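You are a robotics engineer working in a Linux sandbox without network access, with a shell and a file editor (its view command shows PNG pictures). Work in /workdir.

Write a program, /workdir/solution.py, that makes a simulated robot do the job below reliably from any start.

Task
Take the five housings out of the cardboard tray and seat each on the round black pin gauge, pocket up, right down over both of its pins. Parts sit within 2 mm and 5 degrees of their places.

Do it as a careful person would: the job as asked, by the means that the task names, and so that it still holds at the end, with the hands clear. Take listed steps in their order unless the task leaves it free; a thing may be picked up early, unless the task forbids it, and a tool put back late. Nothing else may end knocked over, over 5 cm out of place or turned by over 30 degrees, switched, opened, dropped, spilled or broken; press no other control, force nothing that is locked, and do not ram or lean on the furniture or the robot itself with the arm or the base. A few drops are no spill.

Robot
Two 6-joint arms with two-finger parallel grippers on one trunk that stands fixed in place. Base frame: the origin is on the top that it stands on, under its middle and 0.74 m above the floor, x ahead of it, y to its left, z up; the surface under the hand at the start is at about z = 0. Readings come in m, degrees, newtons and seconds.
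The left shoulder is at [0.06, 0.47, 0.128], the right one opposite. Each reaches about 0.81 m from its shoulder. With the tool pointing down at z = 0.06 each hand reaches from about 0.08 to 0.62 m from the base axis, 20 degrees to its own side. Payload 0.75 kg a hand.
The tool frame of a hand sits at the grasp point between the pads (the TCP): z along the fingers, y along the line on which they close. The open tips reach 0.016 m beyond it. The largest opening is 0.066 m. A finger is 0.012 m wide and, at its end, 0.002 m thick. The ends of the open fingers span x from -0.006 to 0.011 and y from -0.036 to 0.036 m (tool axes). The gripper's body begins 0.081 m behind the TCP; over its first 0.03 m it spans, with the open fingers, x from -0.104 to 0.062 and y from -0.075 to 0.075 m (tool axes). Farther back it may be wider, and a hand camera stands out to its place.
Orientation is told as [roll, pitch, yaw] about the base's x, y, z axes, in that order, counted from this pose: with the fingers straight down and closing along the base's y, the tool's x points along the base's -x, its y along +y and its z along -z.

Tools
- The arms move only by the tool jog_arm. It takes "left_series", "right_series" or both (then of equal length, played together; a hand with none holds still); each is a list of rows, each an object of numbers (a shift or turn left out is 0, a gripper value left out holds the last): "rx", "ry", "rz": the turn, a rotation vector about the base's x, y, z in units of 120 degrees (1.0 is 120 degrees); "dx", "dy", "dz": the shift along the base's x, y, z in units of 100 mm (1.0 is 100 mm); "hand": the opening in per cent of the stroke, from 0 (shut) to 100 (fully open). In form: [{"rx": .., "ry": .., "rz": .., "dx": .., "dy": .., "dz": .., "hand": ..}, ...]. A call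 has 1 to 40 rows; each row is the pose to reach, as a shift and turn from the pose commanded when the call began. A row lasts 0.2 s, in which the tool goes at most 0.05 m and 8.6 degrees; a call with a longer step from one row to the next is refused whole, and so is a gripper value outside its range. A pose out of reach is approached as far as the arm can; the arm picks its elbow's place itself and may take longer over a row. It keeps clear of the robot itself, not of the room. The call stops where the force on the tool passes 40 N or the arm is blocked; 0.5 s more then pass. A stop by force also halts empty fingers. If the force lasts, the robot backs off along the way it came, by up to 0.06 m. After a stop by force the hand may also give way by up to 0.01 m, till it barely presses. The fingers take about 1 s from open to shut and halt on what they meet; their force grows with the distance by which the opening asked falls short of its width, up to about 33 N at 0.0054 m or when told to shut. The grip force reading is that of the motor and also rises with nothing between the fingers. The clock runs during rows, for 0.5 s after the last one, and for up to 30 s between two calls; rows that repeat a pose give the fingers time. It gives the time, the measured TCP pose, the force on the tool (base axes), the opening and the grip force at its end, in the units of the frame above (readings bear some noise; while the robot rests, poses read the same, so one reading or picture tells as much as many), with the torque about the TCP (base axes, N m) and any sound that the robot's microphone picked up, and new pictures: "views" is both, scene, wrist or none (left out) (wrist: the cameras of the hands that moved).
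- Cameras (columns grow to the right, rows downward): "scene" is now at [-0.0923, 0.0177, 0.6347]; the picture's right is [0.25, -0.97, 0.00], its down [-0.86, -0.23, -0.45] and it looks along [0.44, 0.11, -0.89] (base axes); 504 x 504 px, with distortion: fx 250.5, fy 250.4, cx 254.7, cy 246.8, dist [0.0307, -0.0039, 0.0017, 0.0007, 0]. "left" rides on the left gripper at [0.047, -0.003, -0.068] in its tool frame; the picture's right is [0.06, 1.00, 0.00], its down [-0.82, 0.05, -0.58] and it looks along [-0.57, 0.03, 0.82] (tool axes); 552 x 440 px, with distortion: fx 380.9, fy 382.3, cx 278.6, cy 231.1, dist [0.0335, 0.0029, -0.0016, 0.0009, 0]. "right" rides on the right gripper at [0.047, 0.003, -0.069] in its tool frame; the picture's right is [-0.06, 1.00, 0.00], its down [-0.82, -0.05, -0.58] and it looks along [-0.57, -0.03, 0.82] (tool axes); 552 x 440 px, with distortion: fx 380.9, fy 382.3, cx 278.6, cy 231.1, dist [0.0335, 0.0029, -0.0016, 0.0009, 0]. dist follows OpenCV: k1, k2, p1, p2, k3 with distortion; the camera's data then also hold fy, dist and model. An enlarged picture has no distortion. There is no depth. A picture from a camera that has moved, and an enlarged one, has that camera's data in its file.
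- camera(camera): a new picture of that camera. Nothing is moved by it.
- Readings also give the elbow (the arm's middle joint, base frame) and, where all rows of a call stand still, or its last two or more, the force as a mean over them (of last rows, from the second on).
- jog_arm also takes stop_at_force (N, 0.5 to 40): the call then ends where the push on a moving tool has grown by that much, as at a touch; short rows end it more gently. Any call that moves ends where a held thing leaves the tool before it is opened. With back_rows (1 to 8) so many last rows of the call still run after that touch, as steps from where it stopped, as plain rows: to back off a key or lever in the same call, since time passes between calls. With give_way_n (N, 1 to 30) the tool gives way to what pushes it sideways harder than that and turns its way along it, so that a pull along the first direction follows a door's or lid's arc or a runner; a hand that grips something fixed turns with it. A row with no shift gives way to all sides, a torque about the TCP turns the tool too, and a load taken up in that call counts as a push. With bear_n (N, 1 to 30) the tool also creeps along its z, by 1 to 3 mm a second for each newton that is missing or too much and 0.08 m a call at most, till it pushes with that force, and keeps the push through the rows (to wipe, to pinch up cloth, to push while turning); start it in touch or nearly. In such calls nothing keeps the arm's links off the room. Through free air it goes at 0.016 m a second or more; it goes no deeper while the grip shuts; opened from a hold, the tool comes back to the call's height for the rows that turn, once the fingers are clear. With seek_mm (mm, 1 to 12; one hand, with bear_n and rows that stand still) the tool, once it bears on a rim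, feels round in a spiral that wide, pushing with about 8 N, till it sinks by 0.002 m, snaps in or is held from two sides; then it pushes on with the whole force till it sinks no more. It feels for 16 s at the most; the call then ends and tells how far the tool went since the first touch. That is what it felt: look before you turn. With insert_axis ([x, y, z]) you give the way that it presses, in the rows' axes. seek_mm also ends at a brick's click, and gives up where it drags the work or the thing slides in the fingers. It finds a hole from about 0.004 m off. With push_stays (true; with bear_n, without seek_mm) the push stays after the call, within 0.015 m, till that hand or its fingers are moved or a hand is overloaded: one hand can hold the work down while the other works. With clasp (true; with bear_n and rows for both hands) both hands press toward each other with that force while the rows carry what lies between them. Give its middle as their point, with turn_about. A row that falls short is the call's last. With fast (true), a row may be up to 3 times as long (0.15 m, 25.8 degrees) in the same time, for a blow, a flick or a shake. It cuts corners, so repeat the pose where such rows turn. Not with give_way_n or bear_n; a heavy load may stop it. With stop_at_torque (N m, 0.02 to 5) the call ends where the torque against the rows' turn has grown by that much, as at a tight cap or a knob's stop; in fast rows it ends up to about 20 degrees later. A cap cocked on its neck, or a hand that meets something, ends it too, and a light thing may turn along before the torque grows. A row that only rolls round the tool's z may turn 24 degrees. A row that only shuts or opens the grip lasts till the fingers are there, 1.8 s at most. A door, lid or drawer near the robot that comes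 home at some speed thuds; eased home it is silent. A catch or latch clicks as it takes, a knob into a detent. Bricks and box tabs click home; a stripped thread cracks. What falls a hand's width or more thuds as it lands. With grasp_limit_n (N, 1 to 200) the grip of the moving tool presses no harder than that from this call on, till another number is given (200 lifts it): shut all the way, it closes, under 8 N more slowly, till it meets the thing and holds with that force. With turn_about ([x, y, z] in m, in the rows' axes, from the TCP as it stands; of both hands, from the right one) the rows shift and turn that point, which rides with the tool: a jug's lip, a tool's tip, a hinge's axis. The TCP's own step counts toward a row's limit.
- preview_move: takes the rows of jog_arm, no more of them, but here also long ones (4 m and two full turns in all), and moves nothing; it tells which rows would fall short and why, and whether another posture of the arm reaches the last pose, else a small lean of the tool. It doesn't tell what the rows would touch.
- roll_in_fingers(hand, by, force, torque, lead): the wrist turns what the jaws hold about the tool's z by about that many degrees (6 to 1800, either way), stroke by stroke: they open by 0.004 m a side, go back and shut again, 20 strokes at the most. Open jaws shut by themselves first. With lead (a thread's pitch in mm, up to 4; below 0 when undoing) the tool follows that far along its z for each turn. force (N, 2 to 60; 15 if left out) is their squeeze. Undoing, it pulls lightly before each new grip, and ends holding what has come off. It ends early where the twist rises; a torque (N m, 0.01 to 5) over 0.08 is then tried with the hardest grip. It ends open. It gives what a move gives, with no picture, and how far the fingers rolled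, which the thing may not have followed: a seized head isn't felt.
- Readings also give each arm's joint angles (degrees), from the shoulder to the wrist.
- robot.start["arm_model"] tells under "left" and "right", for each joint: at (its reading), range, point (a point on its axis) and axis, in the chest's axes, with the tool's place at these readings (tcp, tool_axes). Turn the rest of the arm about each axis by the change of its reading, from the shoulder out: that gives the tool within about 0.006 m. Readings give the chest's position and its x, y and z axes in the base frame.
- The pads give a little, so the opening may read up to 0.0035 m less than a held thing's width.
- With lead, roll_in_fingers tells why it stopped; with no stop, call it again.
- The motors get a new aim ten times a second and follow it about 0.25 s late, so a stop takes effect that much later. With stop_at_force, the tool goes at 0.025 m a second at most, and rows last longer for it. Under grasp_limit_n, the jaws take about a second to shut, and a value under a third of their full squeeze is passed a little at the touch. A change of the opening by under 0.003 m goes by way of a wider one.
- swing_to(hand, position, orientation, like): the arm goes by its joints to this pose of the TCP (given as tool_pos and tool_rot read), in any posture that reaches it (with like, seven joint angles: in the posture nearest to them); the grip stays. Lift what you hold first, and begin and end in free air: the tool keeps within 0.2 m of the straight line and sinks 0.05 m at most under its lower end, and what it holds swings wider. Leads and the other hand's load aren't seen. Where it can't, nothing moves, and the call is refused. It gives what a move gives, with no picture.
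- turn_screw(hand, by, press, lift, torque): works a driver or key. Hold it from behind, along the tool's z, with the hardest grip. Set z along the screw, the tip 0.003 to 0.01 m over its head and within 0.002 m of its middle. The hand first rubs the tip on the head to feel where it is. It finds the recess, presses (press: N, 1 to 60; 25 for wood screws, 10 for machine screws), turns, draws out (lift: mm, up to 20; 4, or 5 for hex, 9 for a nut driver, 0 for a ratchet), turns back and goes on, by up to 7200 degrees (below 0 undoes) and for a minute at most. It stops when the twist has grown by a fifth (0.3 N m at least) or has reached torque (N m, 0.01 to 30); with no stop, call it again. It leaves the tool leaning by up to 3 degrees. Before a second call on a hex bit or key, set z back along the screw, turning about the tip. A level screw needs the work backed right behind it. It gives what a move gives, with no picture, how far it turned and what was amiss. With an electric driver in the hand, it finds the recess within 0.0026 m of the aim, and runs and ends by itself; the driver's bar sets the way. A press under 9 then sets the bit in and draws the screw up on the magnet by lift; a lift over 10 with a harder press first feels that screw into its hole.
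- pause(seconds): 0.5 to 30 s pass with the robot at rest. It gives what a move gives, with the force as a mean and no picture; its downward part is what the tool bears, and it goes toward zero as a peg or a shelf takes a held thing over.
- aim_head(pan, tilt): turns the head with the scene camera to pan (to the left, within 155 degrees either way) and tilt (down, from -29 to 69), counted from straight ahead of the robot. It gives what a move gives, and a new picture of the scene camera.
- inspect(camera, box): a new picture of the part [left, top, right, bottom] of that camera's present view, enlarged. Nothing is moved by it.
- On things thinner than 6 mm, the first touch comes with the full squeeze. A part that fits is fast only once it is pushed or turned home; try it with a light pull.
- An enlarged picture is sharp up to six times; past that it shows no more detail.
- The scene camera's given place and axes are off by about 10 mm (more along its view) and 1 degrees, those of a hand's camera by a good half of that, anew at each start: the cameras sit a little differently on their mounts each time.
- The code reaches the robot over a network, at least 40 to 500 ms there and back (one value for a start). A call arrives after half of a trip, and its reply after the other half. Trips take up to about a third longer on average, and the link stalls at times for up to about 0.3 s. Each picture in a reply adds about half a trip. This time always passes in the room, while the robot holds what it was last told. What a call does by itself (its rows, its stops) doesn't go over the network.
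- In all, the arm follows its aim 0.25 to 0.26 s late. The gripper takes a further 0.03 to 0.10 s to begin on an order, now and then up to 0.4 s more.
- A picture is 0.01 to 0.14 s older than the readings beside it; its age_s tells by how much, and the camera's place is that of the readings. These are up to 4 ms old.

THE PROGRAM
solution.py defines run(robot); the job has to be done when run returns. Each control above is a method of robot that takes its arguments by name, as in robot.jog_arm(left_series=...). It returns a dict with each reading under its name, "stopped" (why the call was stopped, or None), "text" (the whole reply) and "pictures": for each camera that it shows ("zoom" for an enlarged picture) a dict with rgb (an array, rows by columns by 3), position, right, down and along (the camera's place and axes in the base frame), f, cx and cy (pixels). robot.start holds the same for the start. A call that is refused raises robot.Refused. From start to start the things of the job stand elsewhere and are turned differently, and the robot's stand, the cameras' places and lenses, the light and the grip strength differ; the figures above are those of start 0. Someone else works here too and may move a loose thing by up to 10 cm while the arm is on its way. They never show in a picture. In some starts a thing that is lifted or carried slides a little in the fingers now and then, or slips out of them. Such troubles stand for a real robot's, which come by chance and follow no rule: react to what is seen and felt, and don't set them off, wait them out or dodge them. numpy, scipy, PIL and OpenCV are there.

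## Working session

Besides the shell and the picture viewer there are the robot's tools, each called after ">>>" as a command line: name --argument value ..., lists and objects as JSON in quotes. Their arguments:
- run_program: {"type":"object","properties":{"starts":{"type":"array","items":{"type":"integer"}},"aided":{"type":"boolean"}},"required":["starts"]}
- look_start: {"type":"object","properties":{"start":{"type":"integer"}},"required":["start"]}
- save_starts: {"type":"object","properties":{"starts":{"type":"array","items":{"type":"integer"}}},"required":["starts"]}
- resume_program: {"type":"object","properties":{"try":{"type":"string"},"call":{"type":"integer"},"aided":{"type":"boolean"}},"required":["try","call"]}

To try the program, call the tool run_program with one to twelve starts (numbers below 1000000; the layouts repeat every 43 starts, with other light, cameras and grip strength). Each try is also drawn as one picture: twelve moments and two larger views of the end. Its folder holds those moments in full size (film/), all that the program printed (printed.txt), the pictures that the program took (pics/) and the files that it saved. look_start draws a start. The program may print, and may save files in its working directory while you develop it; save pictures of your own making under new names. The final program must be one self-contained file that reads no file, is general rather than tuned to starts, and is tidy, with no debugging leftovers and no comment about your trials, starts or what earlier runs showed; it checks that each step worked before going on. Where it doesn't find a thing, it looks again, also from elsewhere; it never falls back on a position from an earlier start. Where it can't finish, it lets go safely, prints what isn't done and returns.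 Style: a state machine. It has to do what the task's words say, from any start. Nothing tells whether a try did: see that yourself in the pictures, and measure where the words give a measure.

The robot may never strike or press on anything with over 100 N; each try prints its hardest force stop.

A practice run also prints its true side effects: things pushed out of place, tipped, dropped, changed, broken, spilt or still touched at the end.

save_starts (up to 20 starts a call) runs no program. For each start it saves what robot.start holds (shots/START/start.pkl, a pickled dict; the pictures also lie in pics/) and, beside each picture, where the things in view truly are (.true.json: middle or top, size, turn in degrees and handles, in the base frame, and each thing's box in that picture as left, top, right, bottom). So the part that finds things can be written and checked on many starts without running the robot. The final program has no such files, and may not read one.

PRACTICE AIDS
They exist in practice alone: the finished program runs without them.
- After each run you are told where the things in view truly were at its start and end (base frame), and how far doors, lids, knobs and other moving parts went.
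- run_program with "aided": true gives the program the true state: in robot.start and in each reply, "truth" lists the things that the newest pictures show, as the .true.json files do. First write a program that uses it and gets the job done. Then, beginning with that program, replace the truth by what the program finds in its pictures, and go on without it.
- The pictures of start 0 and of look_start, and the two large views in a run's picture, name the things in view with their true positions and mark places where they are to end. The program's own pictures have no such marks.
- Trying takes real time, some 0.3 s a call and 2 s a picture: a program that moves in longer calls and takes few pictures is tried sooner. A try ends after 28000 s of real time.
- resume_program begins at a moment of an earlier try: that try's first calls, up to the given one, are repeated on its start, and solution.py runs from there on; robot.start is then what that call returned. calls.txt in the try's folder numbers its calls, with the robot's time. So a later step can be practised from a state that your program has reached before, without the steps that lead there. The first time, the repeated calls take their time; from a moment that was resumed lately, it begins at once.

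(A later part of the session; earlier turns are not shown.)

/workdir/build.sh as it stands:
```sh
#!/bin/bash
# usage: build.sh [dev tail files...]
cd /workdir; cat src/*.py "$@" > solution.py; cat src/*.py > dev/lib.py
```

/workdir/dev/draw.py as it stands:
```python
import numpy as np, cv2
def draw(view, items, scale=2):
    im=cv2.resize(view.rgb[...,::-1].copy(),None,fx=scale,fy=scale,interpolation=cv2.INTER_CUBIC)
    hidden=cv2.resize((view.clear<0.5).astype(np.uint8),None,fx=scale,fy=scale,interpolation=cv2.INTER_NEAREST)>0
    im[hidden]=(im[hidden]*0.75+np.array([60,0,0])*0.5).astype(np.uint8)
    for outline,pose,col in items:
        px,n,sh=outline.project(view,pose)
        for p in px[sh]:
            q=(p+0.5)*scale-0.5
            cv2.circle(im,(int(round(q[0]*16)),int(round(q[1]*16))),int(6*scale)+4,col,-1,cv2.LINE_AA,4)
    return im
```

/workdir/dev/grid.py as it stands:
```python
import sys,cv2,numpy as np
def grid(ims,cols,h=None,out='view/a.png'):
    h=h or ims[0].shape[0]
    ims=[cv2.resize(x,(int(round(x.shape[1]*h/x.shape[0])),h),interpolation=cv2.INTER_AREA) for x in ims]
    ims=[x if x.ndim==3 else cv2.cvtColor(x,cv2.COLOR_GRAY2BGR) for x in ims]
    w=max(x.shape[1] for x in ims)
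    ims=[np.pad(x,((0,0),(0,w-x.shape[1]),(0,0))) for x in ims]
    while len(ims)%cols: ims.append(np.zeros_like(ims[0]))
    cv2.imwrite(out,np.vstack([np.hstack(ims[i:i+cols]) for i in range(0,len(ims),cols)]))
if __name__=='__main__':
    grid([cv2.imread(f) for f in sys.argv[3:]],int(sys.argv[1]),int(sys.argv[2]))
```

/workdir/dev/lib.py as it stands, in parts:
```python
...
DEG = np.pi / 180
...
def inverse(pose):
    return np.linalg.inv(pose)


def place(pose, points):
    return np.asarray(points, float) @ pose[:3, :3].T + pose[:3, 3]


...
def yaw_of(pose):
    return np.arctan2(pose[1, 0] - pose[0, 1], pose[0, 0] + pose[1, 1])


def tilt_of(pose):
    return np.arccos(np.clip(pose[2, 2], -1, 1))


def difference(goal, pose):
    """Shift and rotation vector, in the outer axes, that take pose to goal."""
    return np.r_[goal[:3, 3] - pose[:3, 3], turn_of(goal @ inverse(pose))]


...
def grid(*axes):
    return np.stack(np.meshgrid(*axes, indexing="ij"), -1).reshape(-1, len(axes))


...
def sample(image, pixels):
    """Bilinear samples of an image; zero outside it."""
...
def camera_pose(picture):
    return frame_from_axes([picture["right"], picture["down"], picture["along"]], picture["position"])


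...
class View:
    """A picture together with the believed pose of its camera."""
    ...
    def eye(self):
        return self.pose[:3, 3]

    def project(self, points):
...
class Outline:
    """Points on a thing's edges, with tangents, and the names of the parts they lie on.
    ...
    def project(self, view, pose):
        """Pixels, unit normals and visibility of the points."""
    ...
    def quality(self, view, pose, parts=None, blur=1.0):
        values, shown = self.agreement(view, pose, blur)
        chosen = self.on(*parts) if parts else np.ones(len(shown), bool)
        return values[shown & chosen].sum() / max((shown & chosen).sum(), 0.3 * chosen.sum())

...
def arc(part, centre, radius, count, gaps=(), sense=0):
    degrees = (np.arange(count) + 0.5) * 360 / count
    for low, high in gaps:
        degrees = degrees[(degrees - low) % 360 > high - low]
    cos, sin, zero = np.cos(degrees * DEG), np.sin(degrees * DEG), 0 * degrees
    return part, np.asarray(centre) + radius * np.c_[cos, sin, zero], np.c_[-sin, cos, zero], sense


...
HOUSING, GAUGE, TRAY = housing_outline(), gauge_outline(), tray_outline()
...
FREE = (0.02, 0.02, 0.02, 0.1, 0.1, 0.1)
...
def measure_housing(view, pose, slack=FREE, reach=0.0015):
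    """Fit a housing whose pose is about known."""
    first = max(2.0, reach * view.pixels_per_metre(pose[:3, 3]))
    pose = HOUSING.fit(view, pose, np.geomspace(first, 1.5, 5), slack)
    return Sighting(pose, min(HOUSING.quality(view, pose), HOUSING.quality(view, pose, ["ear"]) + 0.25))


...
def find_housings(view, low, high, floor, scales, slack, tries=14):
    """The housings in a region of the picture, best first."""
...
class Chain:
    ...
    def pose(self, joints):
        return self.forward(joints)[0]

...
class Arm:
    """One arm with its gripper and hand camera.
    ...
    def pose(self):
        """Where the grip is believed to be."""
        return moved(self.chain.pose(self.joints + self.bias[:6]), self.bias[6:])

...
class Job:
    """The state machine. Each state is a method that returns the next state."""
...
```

>>> run_program --starts '[0,1,9,31,34,40]' --aided true

```text
start 0: the program ran to its end; ended at 30 s after 15 calls; force stops 0; side effects: none; picture: runs/011_start0/film.png
truly, at the start (base frame, m): deburred housing middle [0.327, 0.46, 0.012], turned -140.0 degrees; deburred housing middle [0.373, 0.341, 0.012], turned -130.0 degrees; deburred housing middle [0.295, 0.308, 0.012], turned 55.0 degrees; deburred housing middle [0.342, 0.166, 0.012], turned -20.0 degrees; deburred housing middle [0.217, 0.128, 0.012], turned -60.0 degrees; tagged cardboard tray middle [0.325, 0.284, 0.026], turned -15.0 degrees
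truly, at the end (base frame, m): deburred housing middle [0.327, 0.46, 0.012], turned -140.0 degrees; deburred housing middle [0.373, 0.341, 0.012], turned -130.0 degrees; deburred housing middle [0.295, 0.308, 0.012], turned 55.0 degrees; deburred housing middle [0.342, 0.166, 0.012], turned -20.0 degrees; deburred housing middle [0.217, 0.128, 0.012], turned -60.0 degrees; tagged cardboard tray middle [0.325, 0.284, 0.026], turned -15.0 degrees
gauge [ 0.328 -0.135  0.018] head [-0.  -0.   6.   0.3 -0.3  0. ] bias [ 0.   0.1  0.1  1.7 -0.  -1.1] [ 2. -3. -0.] n 5 calls 15 11.1

start 1: the program ran to its end; ended at 26 s after 15 calls; force stops 0; side effects: none; picture: runs/011_start1/film.png
truly, at the start (base frame, m): deburred housing middle [0.316, -0.333, 0.012], turned -135.0 degrees; deburred housing middle [0.229, -0.251, 0.012], turned 76.0 degrees; deburred housing middle [0.284, -0.186, 0.012], turned -99.0 degrees; deburred housing middle [0.205, -0.108, 0.012], turned -39.0 degrees; deburred housing middle [0.206, 0.002, 0.012], turned -103.0 degrees; tagged cardboard tray middle [0.246, -0.178, 0.026], turned -169.0 degrees
truly, at the end (base frame, m): deburred housing middle [0.316, -0.333, 0.012], turned -135.0 degrees; deburred housing middle [0.229, -0.251, 0.012], turned 76.0 degrees; deburred housing middle [0.284, -0.186, 0.012], turned -99.0 degrees; deburred housing middle [0.205, -0.108, 0.012], turned -39.0 degrees; deburred housing middle [0.206, 0.002, 0.012], turned -103.0 degrees; tagged cardboard tray middle [0.246, -0.178, 0.026], turned -169.0 degrees
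gauge [0.161 0.237 0.018] head [-0.   0.  -2.2  0.9  0.4  0. ] bias [-0.3 -0.1  0.1  3.5  0.   3.4] [-6.  6. -0.] n 5 calls 15 10.7

start 9: the program ran to its end; ended at 28 s after 15 calls; force stops 0; side effects: none; picture: runs/011_start9/film.png
truly, at the start (base frame, m): deburred housing middle [0.164, 0.301, 0.012], turned -164.0 degrees; deburred housing middle [0.259, 0.28, 0.012], turned -114.0 degrees; deburred housing middle [0.189, 0.135, 0.012], turned 69.0 degrees; deburred housing middle [0.275, 0.055, 0.012], turned -98.0 degrees; deburred housing middle [0.167, -0.022, 0.012], turned 21.0 degrees; tagged cardboard tray middle [0.224, 0.12, 0.026], turned -1.0 degrees; gauging leaflet middle [0.465, -0.121, 0.133], turned -90.0 degrees
truly, at the end (base frame, m): deburred housing middle [0.164, 0.301, 0.012], turned -164.0 degrees; deburred housing middle [0.259, 0.28, 0.012], turned -114.0 degrees; deburred housing middle [0.189, 0.135, 0.012], turned 69.0 degrees; deburred housing middle [0.275, 0.055, 0.012], turned -98.0 degrees; deburred housing middle [0.167, -0.022, 0.012], turned 21.0 degrees; gauging leaflet middle [0.465, -0.121, 0.133], turned -90.0 degrees; tagged cardboard tray middle [0.224, 0.12, 0.026], turned -1.0 degrees
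gauge [ 0.127 -0.234  0.018] head [  0.2   0.2 -19.4   0.7  -0.5   0. ] bias [-0.1  0.2  0.3 -0.1  0.9  1.2] [ 0. -0. -1.] n 8 calls 15 10.7

start 31: the program ran to its end; ended at 44 s after 22 calls; force stops 0; side effects: none; picture: runs/011_start31/film.png
truly, at the start (base frame, m): deburred housing middle [0.334, 0.321, 0.012], turned -34.0 degrees; deburred housing middle [0.384, 0.211, 0.012], turned -113.0 degrees; deburred housing middle [0.327, 0.094, 0.012], turned 72.0 degrees; deburred housing middle [0.426, 0.075, 0.012], turned -23.0 degrees; deburred housing middle [0.092, 0.0, 0.009], turned -101.0 degrees; tagged cardboard tray middle [0.355, 0.143, 0.026], turned 2.0 degrees; gauging leaflet middle [0.614, -0.143, 0.133], turned -89.0 degrees
truly, at the end (base frame, m): deburred housing middle [0.334, 0.321, 0.012], turned -34.0 degrees; deburred housing middle [0.384, 0.211, 0.012], turned -113.0 degrees; deburred housing middle [0.327, 0.094, 0.012], turned 72.0 degrees; deburred housing middle [0.426, 0.075, 0.012], turned -23.0 degrees; deburred housing middle [0.092, 0.0, 0.009], turned -101.0 degrees; tagged cardboard tray middle [0.355, 0.143, 0.026], turned 2.0 degrees
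gauge [ 0.331 -0.229  0.018] head [  0.2   0.  -21.1   0.1  -0.4   0. ] bias [-0.6  0.3  0.1  2.8  2.1  3.9] [11.  1.  0.] n 5 calls 22 28.1

start 34: the program ran to its end; ended at 24 s after 15 calls; force stops 0; side effects: none; picture: runs/011_start34/film.png
truly, at the start (base frame, m): deburred housing middle [0.253, 0.335, 0.012], turned 84.0 degrees; deburred housing middle [0.406, 0.203, 0.009], turned 115.0 degrees; deburred housing middle [0.24, 0.227, 0.012], turned 94.0 degrees; deburred housing middle [0.274, 0.092, 0.012], turned 116.0 degrees; deburred housing middle [0.206, 0.034, 0.012], turned -4.0 degrees; tagged cardboard tray middle [0.266, 0.172, 0.026], turned -14.0 degrees; gauging leaflet middle [0.623, -0.124, 0.133], turned -88.0 degrees
truly, at the end (base frame, m): deburred housing middle [0.253, 0.335, 0.012], turned 84.0 degrees; deburred housing middle [0.406, 0.203, 0.009], turned 115.0 degrees; deburred housing middle [0.24, 0.227, 0.012], turned 94.0 degrees; deburred housing middle [0.274, 0.092, 0.012], turned 116.0 degrees; deburred housing middle [0.206, 0.034, 0.012], turned -4.0 degrees; tagged cardboard tray middle [0.266, 0.172, 0.026], turned -14.0 degrees
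gauge [ 0.318 -0.235  0.018] head [ 0.   0.  -3.   0.9 -0.3  0. ] bias [ 0.1 -0.2  0.   3.  -0.6 -0.5] [-9. -5. -0.] n 5 calls 15 9.3

start 40: the program ran to its end; ended at 77 s after 33 calls; force stops 0; side effects: none; picture: runs/011_start40/film.png
truly, at the start (base frame, m): deburred housing middle [0.331, 0.413, 0.012], turned 14.0 degrees; deburred housing middle [0.428, 0.313, 0.012], turned 10.0 degrees; deburred housing middle [0.307, 0.303, 0.012], turned 169.0 degrees; deburred housing middle [0.425, 0.191, 0.012], turned -92.0 degrees; deburred housing middle [0.35, 0.065, 0.012], turned 91.0 degrees; tagged cardboard tray middle [0.362, 0.221, 0.026], turned -8.0 degrees
truly, at the end (base frame, m): deburred housing middle [0.331, 0.413, 0.012], turned 14.0 degrees; deburred housing middle [0.428, 0.313, 0.012], turned 10.0 degrees; deburred housing middle [0.307, 0.303, 0.012], turned 169.0 degrees; deburred housing middle [0.425, 0.191, 0.012], turned -92.0 degrees; deburred housing middle [0.35, 0.065, 0.012], turned 91.0 degrees; tagged cardboard tray middle [0.362, 0.221, 0.026], turned -8.0 degrees
gauge [ 0.276 -0.182  0.018] head [-0.2  0.  -5.7  0.   1.9  0. ] bias [ 0.2 -0.  -0.  -1.8 -1.  -0.2] [-7.  5. -1.] n 4 calls 33 56.9
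```

```bash
cd /workdir && cat > dev/s1.py <<'EOF'
import sys,pickle,json,time; sys.path.insert(0,'dev')
from lib import *
from draw import draw
from grid import grid as mont
ims=[]
for d in sys.argv[1:]:
    start,log=pickle.load(open(f'runs/{d}/log.pkl','rb')); gauge,tray,loose,clutter,corr=pickle.load(open(f'runs/{d}/bench.pkl','rb'))
    Z=[r['pictures']['zoom'] for n,k,r in log if n=='inspect']
    for p in Z[:3]:
        v=View(p,corr@camera_pose(p))
        ims.append(draw(v,[(GAUGE,gauge,(0,255,0)),(TRAY,tray,(255,0,0))]+[(HOUSING,h,(0,0,255)) for h in loose],1))
    ims.append(np.clip(clutter[::-1,::-1]*1000+100,0,255).astype(np.uint8))
mont(ims,4,420)
EOF
python3 dev/s1.py 011_start9 011_start40 011_start34 011_start31
```

```text
(no output)
```

View /workdir/view/a.png

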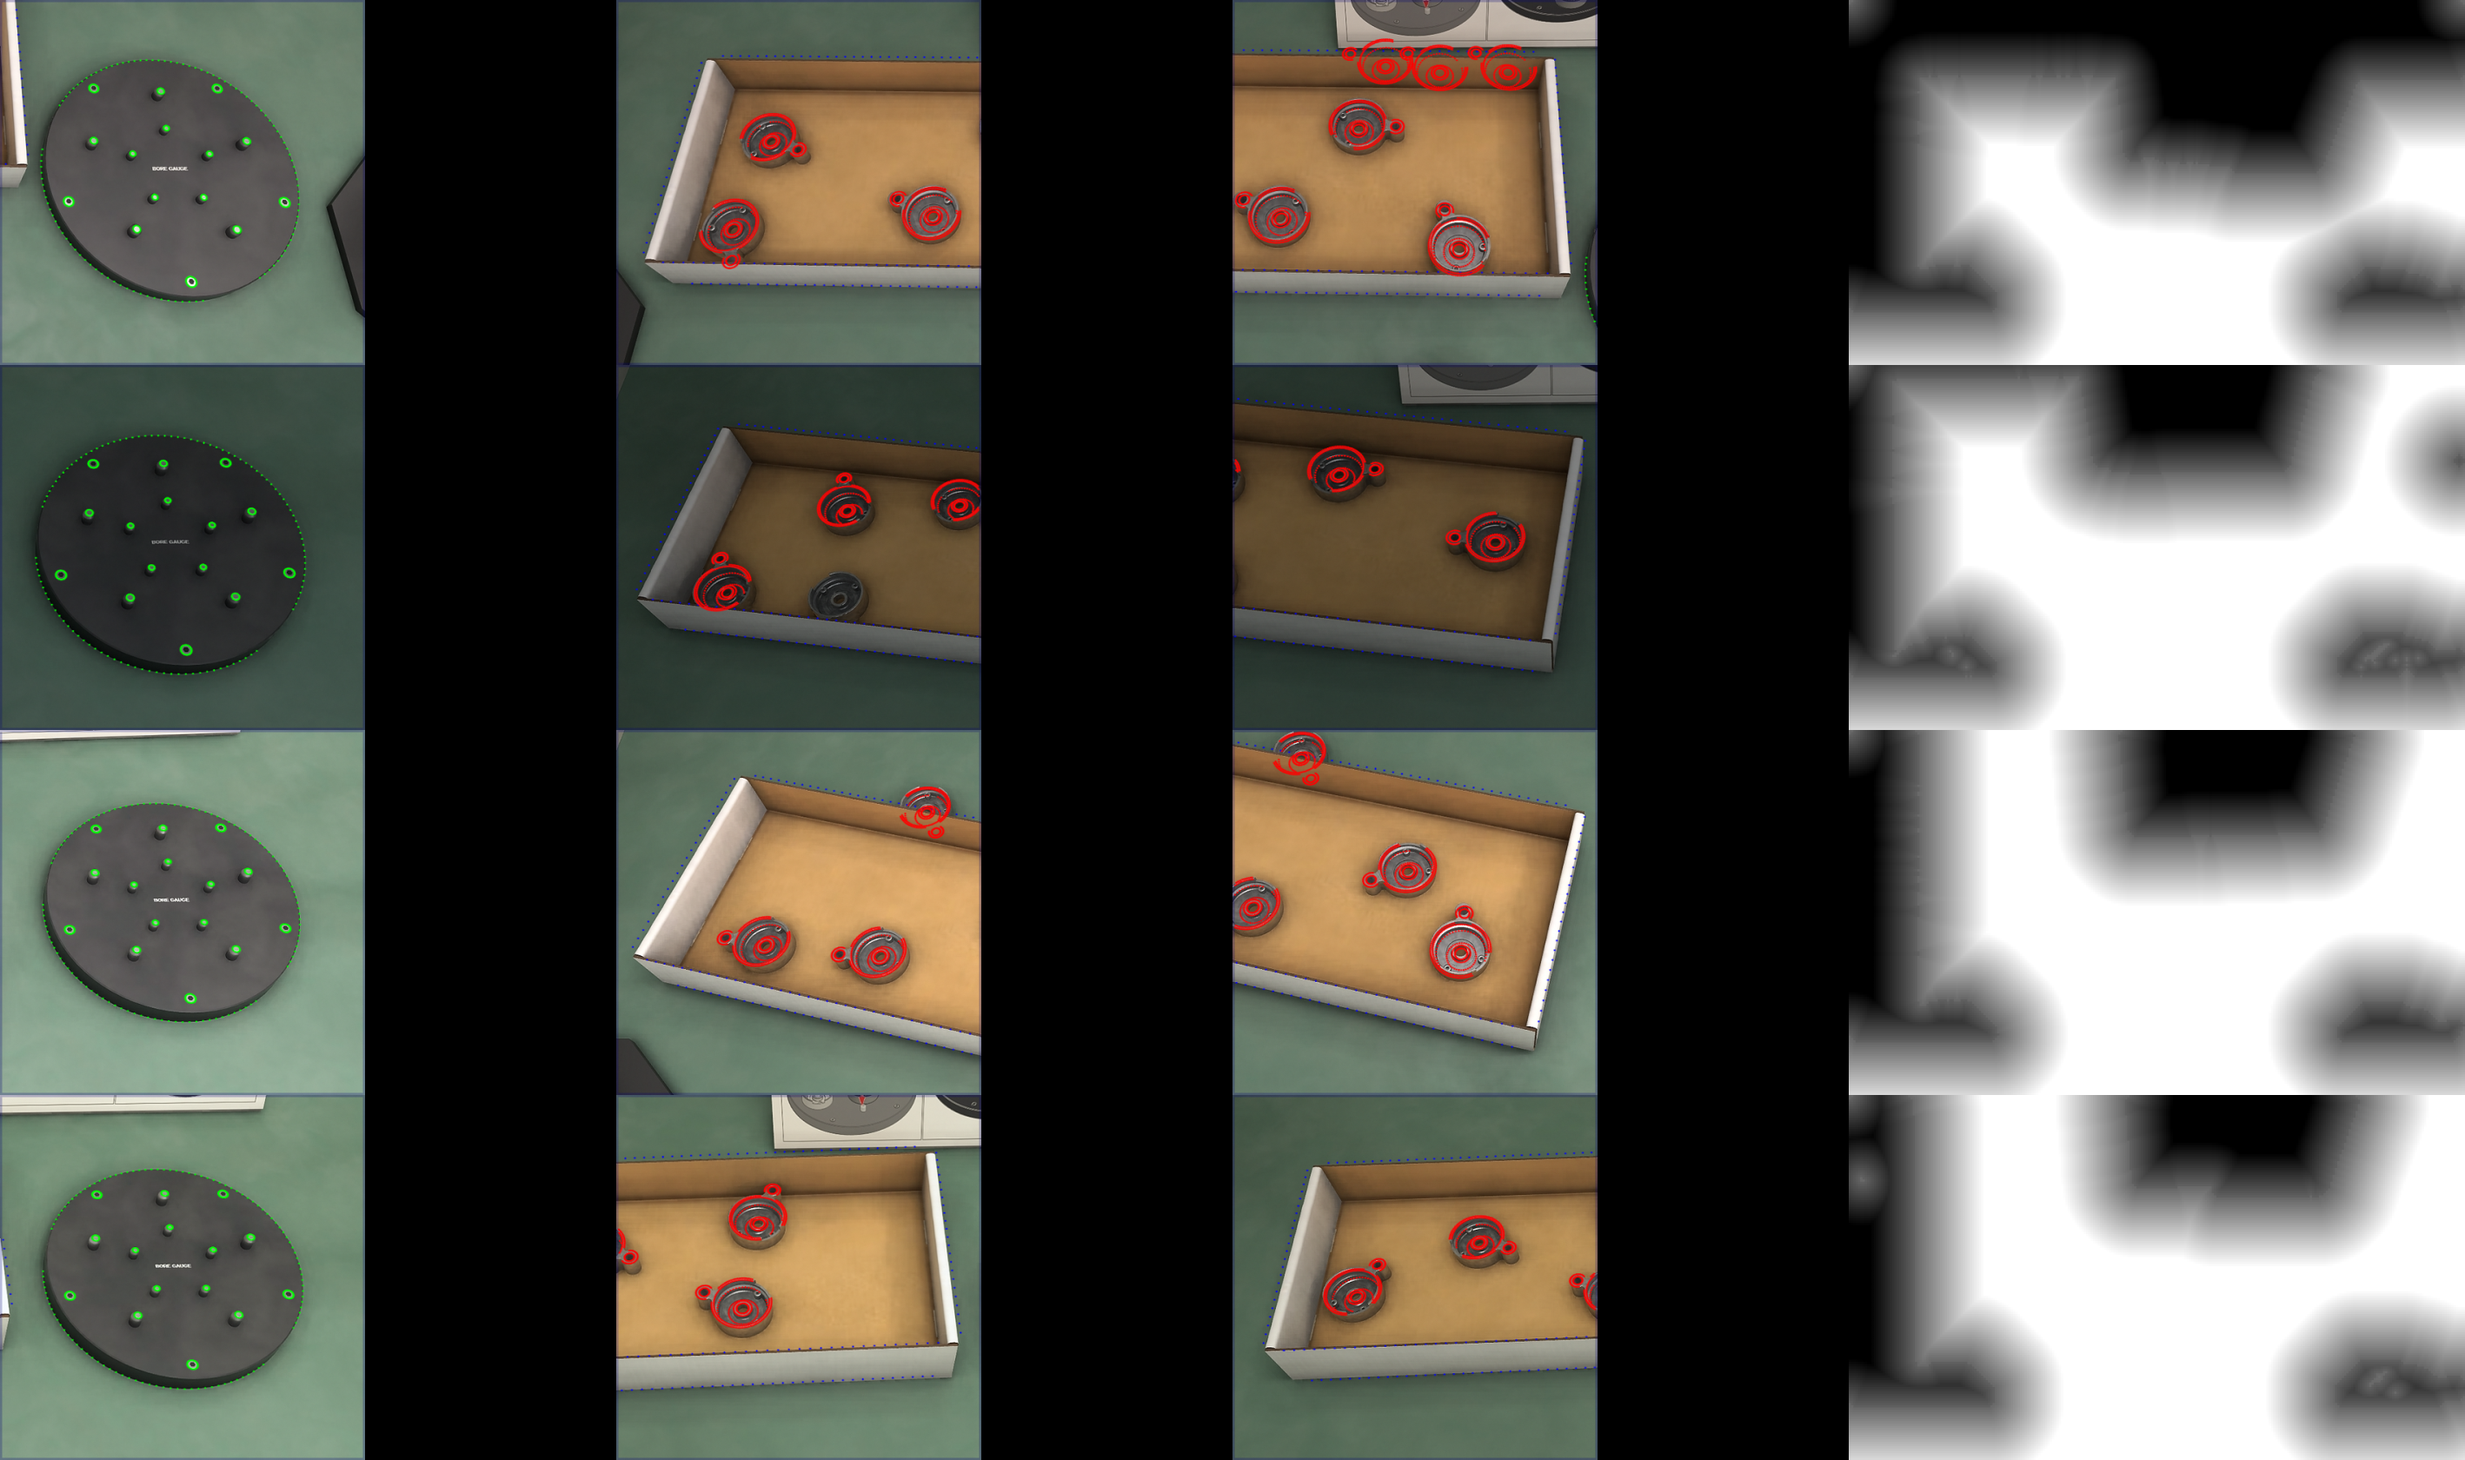

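```bash
cd /workdir && cat > dev/tail_dev.py <<'EOF'

import pickle, time, os
_D = open('diag.txt', 'w'); _S = {'n': 0, 'view': None, 'img': None, 'k': 0, 'truth': None}
os.makedirs('ov', exist_ok=True)
def _say(*a):
    print(f"[{_S['n']}]", *a, file=_D, flush=True)
def _f(p): return f"({p[0,3]*1e3:.1f},{p[1,3]*1e3:.1f},{p[2,3]*1e3:.1f} y{yaw_of(p)/DEG:.1f} t{tilt_of(p)/DEG:.1f})"
def _d(a, b): return str((difference(a, b) * [1e3, 1e3, 1e3, 1/DEG, 1/DEG, 1/DEG]).round(1).tolist())
class Rec:
    def __init__(s, robot): s._r = robot; s.start = robot.start; s.Refused = robot.Refused; s.log = []
    def __getattr__(s, name):
        def call(**k):
            _S['n'] += 1
            r = getattr(s._r, name)(**k)
            light = dict(r)
            if light.get('pictures'):
                light['pictures'] = {c: dict(p, rgb=cv2.imencode('.png', p['rgb'])[1]) for c, p in r['pictures'].items()}
            s.log.append((name, k, light)); _S['last'] = r
            if 'left_contact_force' in r: _S['r'] = r
            if r.get('truth'): _S['truth'] = r['truth']
            if r.get('stopped'): _say('STOPPED', r['stopped'])
            return r
        return call
def _draw(outline, pose, col):
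    v = _S['view']
    if _S['img'] is None:
        _S['img'] = v.rgb[..., ::-1].copy()
    px, n, sh = outline.project(v, pose)
    for p in px[sh]: cv2.circle(_S['img'], (int(p[0]*16), int(p[1]*16)), 12, col, -1, cv2.LINE_AA, 4)
    cv2.imwrite(f"ov/{_S['k']:04d}.jpg", _S['img'])
_look = Arm.look
def look(self):
    v = _look(self); _S.update(view=v, img=None, k=_S['n'], pose=v.pose.copy())
    cv2.imwrite(f"ov/{_S['k']:04d}.jpg", v.rgb[..., ::-1]); return v
Arm.look = look
_correct = Arm.correct
def correct(self, seen, actual):
    g = actual is _S['job'].bench.gauge; o = GAUGE if g else HOUSING; v = _S['view']
    _draw(o, seen, (0, 255, 0))
    q = o.quality(v, seen, ['pin', 'screw'] if g else None)
    d = _d(seen, actual); _correct(self, seen, actual)
    j = _S['job']; extra = ''
    if g and j.held is not None and j.move: extra = 'held-goal ' + _d(self.pose @ j.held, j.move.goal)
    elif not g and j.move: extra = 'grip-goal ' + _d(self.pose, j.move.housing @ j.move.grasp.grip)
    _say('   ', 'gauge' if g else 'housing', f'q{q:.2f}', 'off', d, extra, 'F', _S['r'][self.side + '_contact_force'])
Arm.correct = correct
_mh = measure_housing
def _wrap(name):
    f = getattr(Job, name)
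    def g(self, *a, **k):
        _say(name)
        r = f(self, *a, **k)
        if name == 'survey': _say('   loose', [_f(p) for p in self.bench.loose], 'placed', list(self.bench.placed))
        if name in ('choose', 'approach') and self.move:
            m = self.move; _say('   move', m.arm.side, _f(m.housing), 'pinch' if m.grasp.pinch else 'diam', round(m.grasp.angle/DEG), round(m.grasp.lean/DEG), '->', _f(m.goal), m.station)
        return r
    g.__name__ = name
    setattr(Job, name, g)
for _n in [n for n in Job.__dict__ if n in 'prepare locate_gauge meet_gauge survey choose approach take carry set_down line_up lower release recover sweep verify press finish give_up put_back'.split()]: _wrap(_n)
_sh = Job.sight_held
def sight_held(self):
    old = self.held; arm = self.move.arm
    keep = {}
    global hide_housing
    hh = hide_housing
    def spy(view, pose):
        keep['q'] = HOUSING.quality(view, pose); _draw(HOUSING, pose, (0, 0, 255)); hh(view, pose)
    hide_housing = spy
    try: v = _sh(self)
    finally: hide_housing = hh
    _say('    held', f"q{keep['q']:.2f}", 'change', _d(self.held, old), 'vs plan', _d(self.held, inverse(self.move.grasp.grip)), 'w', arm.opening, 'z', round((arm.pose @ self.held)[2, 3]*1e3, 1))
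    return v
Job.sight_held = sight_held
def run(robot):
    rec = Rec(robot); job = Job(rec); _S['job'] = job; t = time.process_time()
    try: job.run()
    finally:
        _say('END cpu', round(time.process_time() - t), 'setbacks', job.setbacks)
        pickle.dump((robot.start, rec.log), open('log.pkl', 'wb'))
EOF
bash build.sh dev/tail_dev.py
```

```text
(no output)
```

>>> run_program --starts '[0]' --aided true

```text
start 0: the program ran to its end; ended at 44 s after 19 calls; force stops 0; side effects: none; picture: runs/012_start0/film.png
truly, at the start (base frame, m): deburred housing middle [0.327, 0.46, 0.012], turned -140.0 degrees; deburred housing middle [0.373, 0.341, 0.012], turned -130.0 degrees; deburred housing middle [0.295, 0.308, 0.012], turned 55.0 degrees; deburred housing middle [0.342, 0.166, 0.012], turned -20.0 degrees; deburred housing middle [0.217, 0.128, 0.012], turned -60.0 degrees; tagged cardboard tray middle [0.325, 0.284, 0.026], turned -15.0 degrees
truly, at the end (base frame, m): deburred housing middle [0.327, 0.46, 0.012], turned -140.0 degrees; deburred housing middle [0.373, 0.341, 0.012], turned -130.0 degrees; deburred housing middle [0.295, 0.308, 0.012], turned 55.0 degrees; deburred housing middle [0.342, 0.166, 0.012], turned -20.0 degrees; deburred housing middle [0.217, 0.128, 0.012], turned -60.0 degrees; tagged cardboard tray middle [0.325, 0.284, 0.026], turned -15.0 degrees; gauging leaflet middle [0.636, 0.054, 0.133], turned -91.0 degrees
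approach: the housing is turned
```

```bash
cd /workdir; ls runs/012_start0 | head; cut -c1-230 runs/012_start0/diag.txt | head -70
```

```text
calls.txt
diag.txt
film
film.png
log.pkl
ov
pics
printed.txt
solution.py
[0] prepare
[7] locate_gauge
[9] meet_gauge
[11]     gauge q0.89 off [6.6, -2.5, 2.2, -0.8, -1.5, -0.6]  F [0.4, 1.7, -0.3]
[11] survey
[15]    loose ['(284.2,298.2,3.0 y54.9 t0.0)', '(371.6,344.4,3.0 y-130.0 t0.0)', '(325.6,460.5,3.0 y-139.7 t0.0)', '(209.1,132.4,3.0 y-59.7 t0.0)', '(326.1,166.6,3.0 y-16.9 t0.0)'] placed []
[15] choose
[15]    move left (209.1,132.4,3.0 y-59.7 t0.0) pinch 80 0 -> (180.0,-10.0,0.0 y15.0 t0.0) None
[15] approach
[18] recover
[19] END cpu 13 setbacks 1
```

```bash
cd /workdir && python3 dev/grid.py 2 440 runs/012_start0/ov/*.jpg
```

```text
(no output)
```

View /workdir/view/a.png

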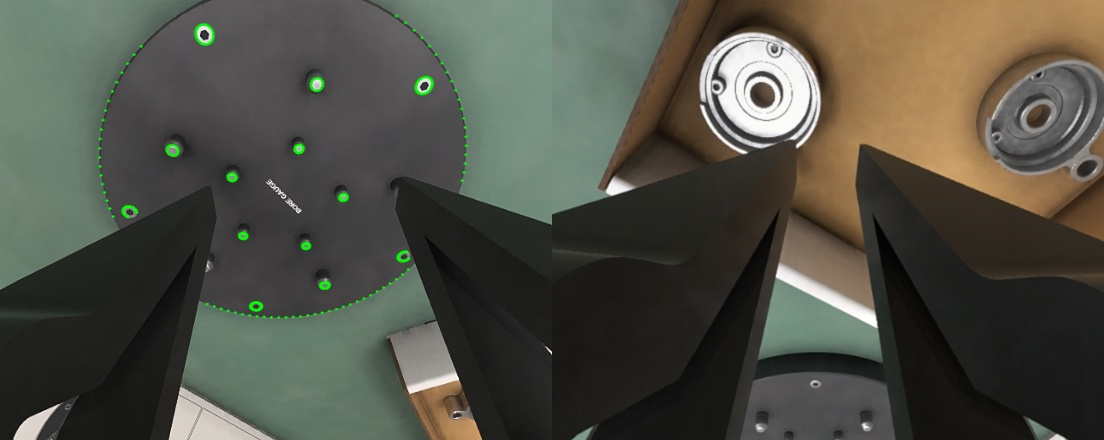

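```bash
cd /workdir && cat > dev/t5.py <<'EOF'
import sys,pickle,json,time; sys.path.insert(0,'dev')
from lib import *
from draw import draw
from grid import grid as mont
views=[]; ims=[]
for run in ('006','007'):
    L=pickle.load(open(f'runs/{run}_start0/log.pkl','rb'))
    for tag,r in L:
        if tag=='hz':
            p=r['pictures']['zoom']; v=View(p,camera_pose(p))
            d=np.linalg.inv(np.eye(3))@v.pose[:3,:3]@np.r_[(v.size/2-v.centre)/v.focal,1]; c=(v.eye+d*(0.02-v.eye[2])/d[2])[:2]
            f=find_housings(v,c-0.05,c+0.05,0.003,np.arange(0.88,1.13,0.02),FREE,6)
            if not f: print('none'); continue
            s=f[0]; s=measure_housing(v,s.pose,FREE,0.0005); print(s.pose[:3,3].round(4),round(yaw_of(s.pose)/DEG,1),round(s.quality,2))
            views.append((v,s.pose))
            pts=grid(np.arange(-0.03,0.043,0.00015),np.arange(-0.03,0.03,0.00015),[0.0093])
            n=len(np.arange(-0.03,0.043,0.00015))
            im=sample(v.smooth,v.project(place(s.pose,pts)).reshape(n,-1,2)).astype(np.uint8)
            ims.append(im.transpose(1,0,2)[::-1,:,::-1])
pickle.dump(views,open('dev/hv.pkl','wb'))
mont(ims,4)
EOF
bash build.sh; python3 dev/t5.py
```

```text
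[0.3216 0.1602 0.0083] -18.0 0.92
[0.3232 0.164  0.0084] -17.7 0.9
[0.332  0.1691 0.0089] -17.1 0.92
[0.3287 0.1559 0.008 ] -17.6 0.91
none
[0.2776 0.2972 0.008 ] 57.8 0.9
[0.2938 0.3015 0.0109] 57.8 0.87
[0.2828 0.2875 0.0054] 57.6 0.91
[0.2828 0.2894 0.0082] 57.9 0.92
[0.2932 0.2997 0.0092] 57.7 0.91
[0.2815 0.3034 0.0101] 56.3 0.57
```

View /workdir/view/a.png

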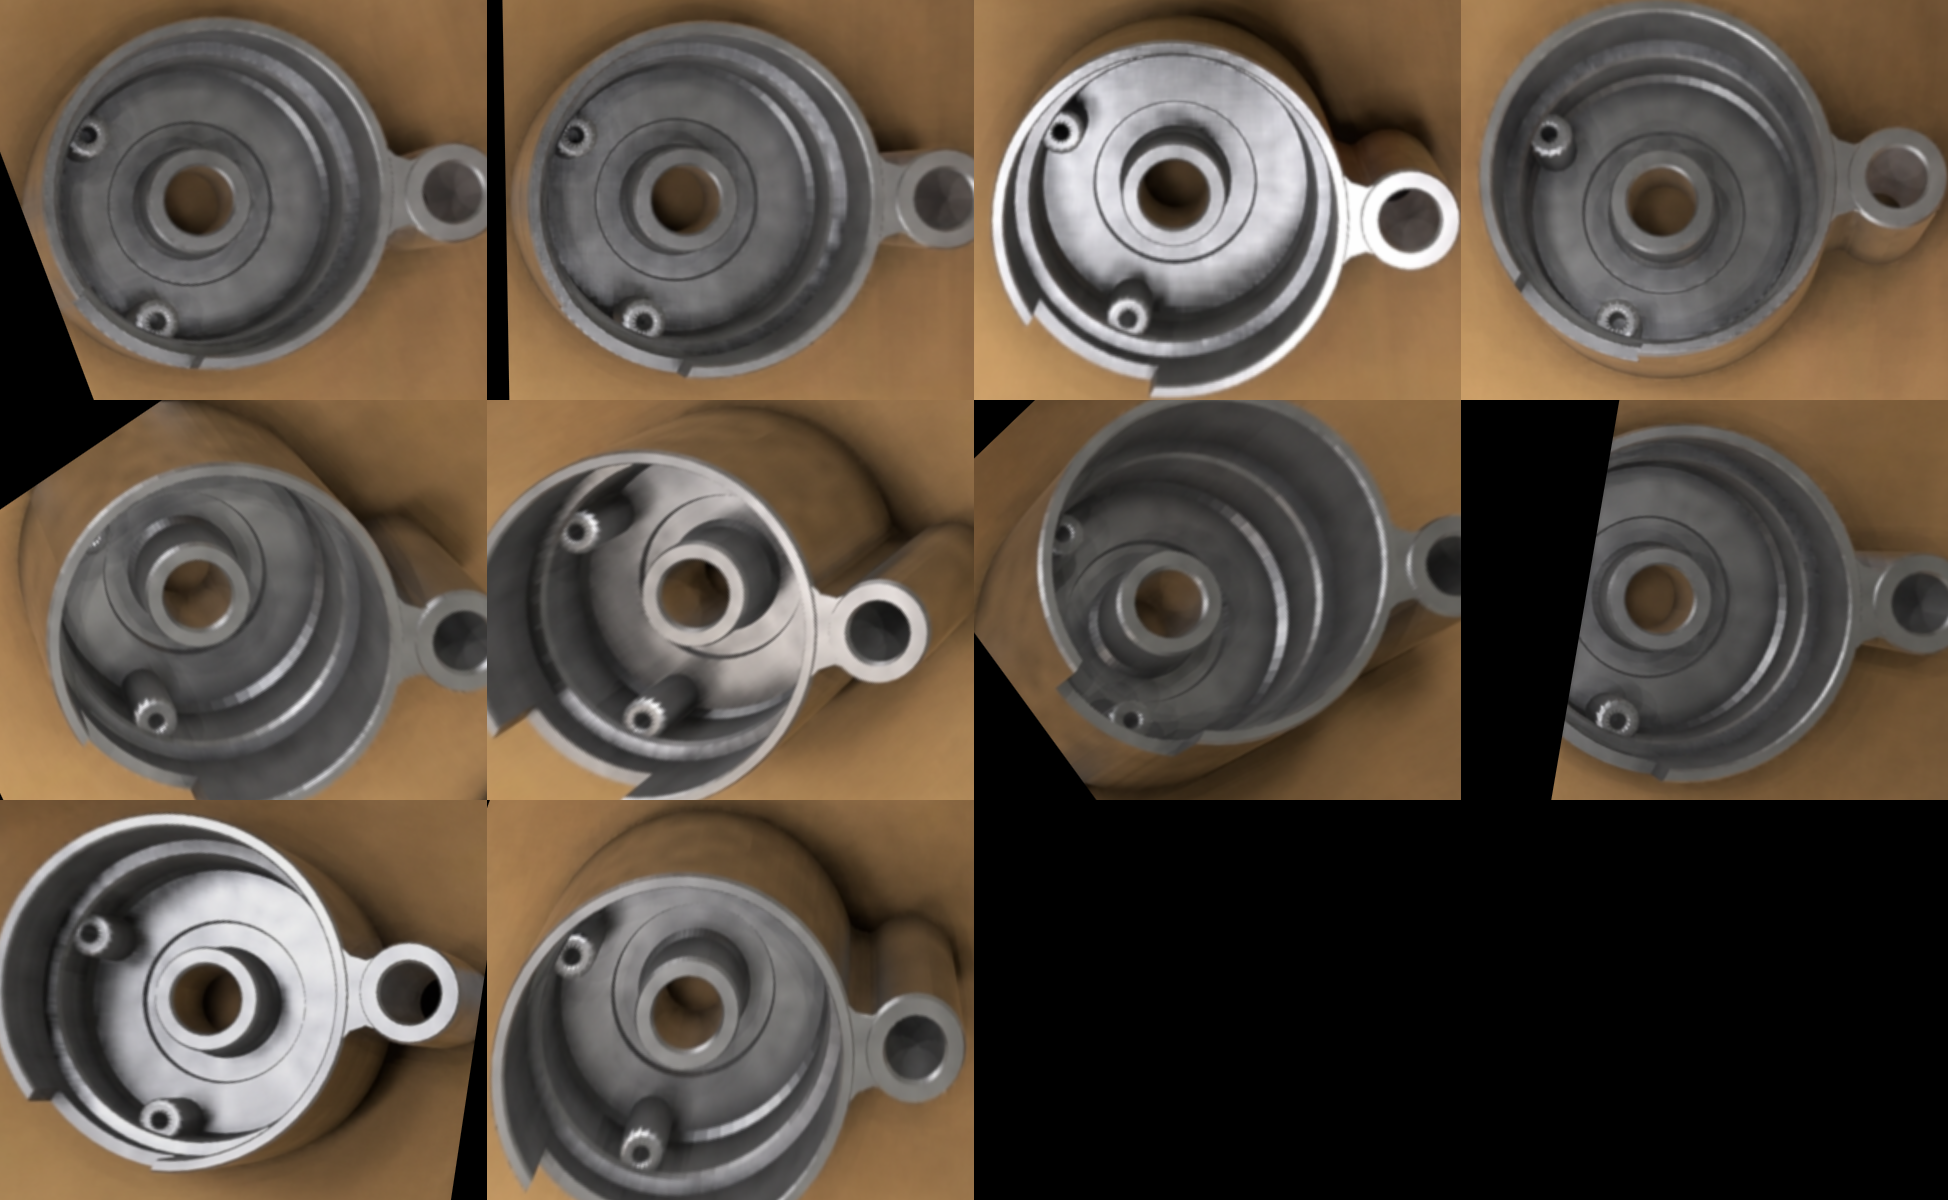

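```bash
cd /workdir && cat > dev/t6.py <<'EOF'
import sys,pickle,json,time; sys.path.insert(0,'dev')
from lib import *
from scipy.optimize import minimize
from grid import grid as mont
views=pickle.load(open('dev/hv.pkl','rb'))
def sc(p):
    o=Outline([arc('floor',(p[0]*1e-3,p[1]*1e-3,p[2]*1e-3),p[3]*1e-3,24)],housing_facing); t=0
    for v,pose in views:
        px,nr,sh=o.project(v,pose)
        a=np.log(sample(v.smooth,px+2*nr).mean(1)+10)-np.log(sample(v.smooth,px-2*nr).mean(1)+10)
        t+=a[sh].sum()/24
    return t/len(views)
for c in((-16.5,10),(-6.3,-18)):
    for r,sg in((1.3,1),(3.1,-1)):
        res=minimize(lambda p:-sg*sc(p),[*c,9,r],method='Nelder-Mead',options=dict(initial_simplex=np.array([*c,9,r])+np.vstack([np.zeros(4),np.eye(4)*0.3]))); print(res.x.round(2),round(res.fun,3))
ims=[]
for d in ('011_start0','011_start9','011_start31'):
    start,log=pickle.load(open(f'runs/{d}/log.pkl','rb')); gauge,tray,loose,clutter,corr=pickle.load(open(f'runs/{d}/bench.pkl','rb'))
    Z=[r['pictures']['zoom'] for n,k,r in log if n=='inspect']
    W=[r['pictures']['scene'] for n,k,r in log if n=='camera' and 'scene' in r['pictures']][-1]
    from draw import draw
    v=View(W,corr@camera_pose(W)); im=draw(v,[(TRAY,tray,(255,0,0))],5); c=(v.project(tray[:3,3])*5).astype(int); ims.append(im[c[1]-350:c[1]+350,c[0]-450:c[0]+450])
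    v=View(Z[1],corr@camera_pose(Z[1])); ims.append(draw(v,[(TRAY,tray,(255,0,0))],1.4))
mont(ims,2,600)
EOF
python3 dev/t6.py
```

```text
[-16.81   9.86   9.04   1.22] -0.74
[-16.81   9.64   8.35   2.83] -0.297
[ -6.53 -18.19   9.18   1.24] -0.687
[ -6.71 -18.04   8.62   2.86] -0.344
```

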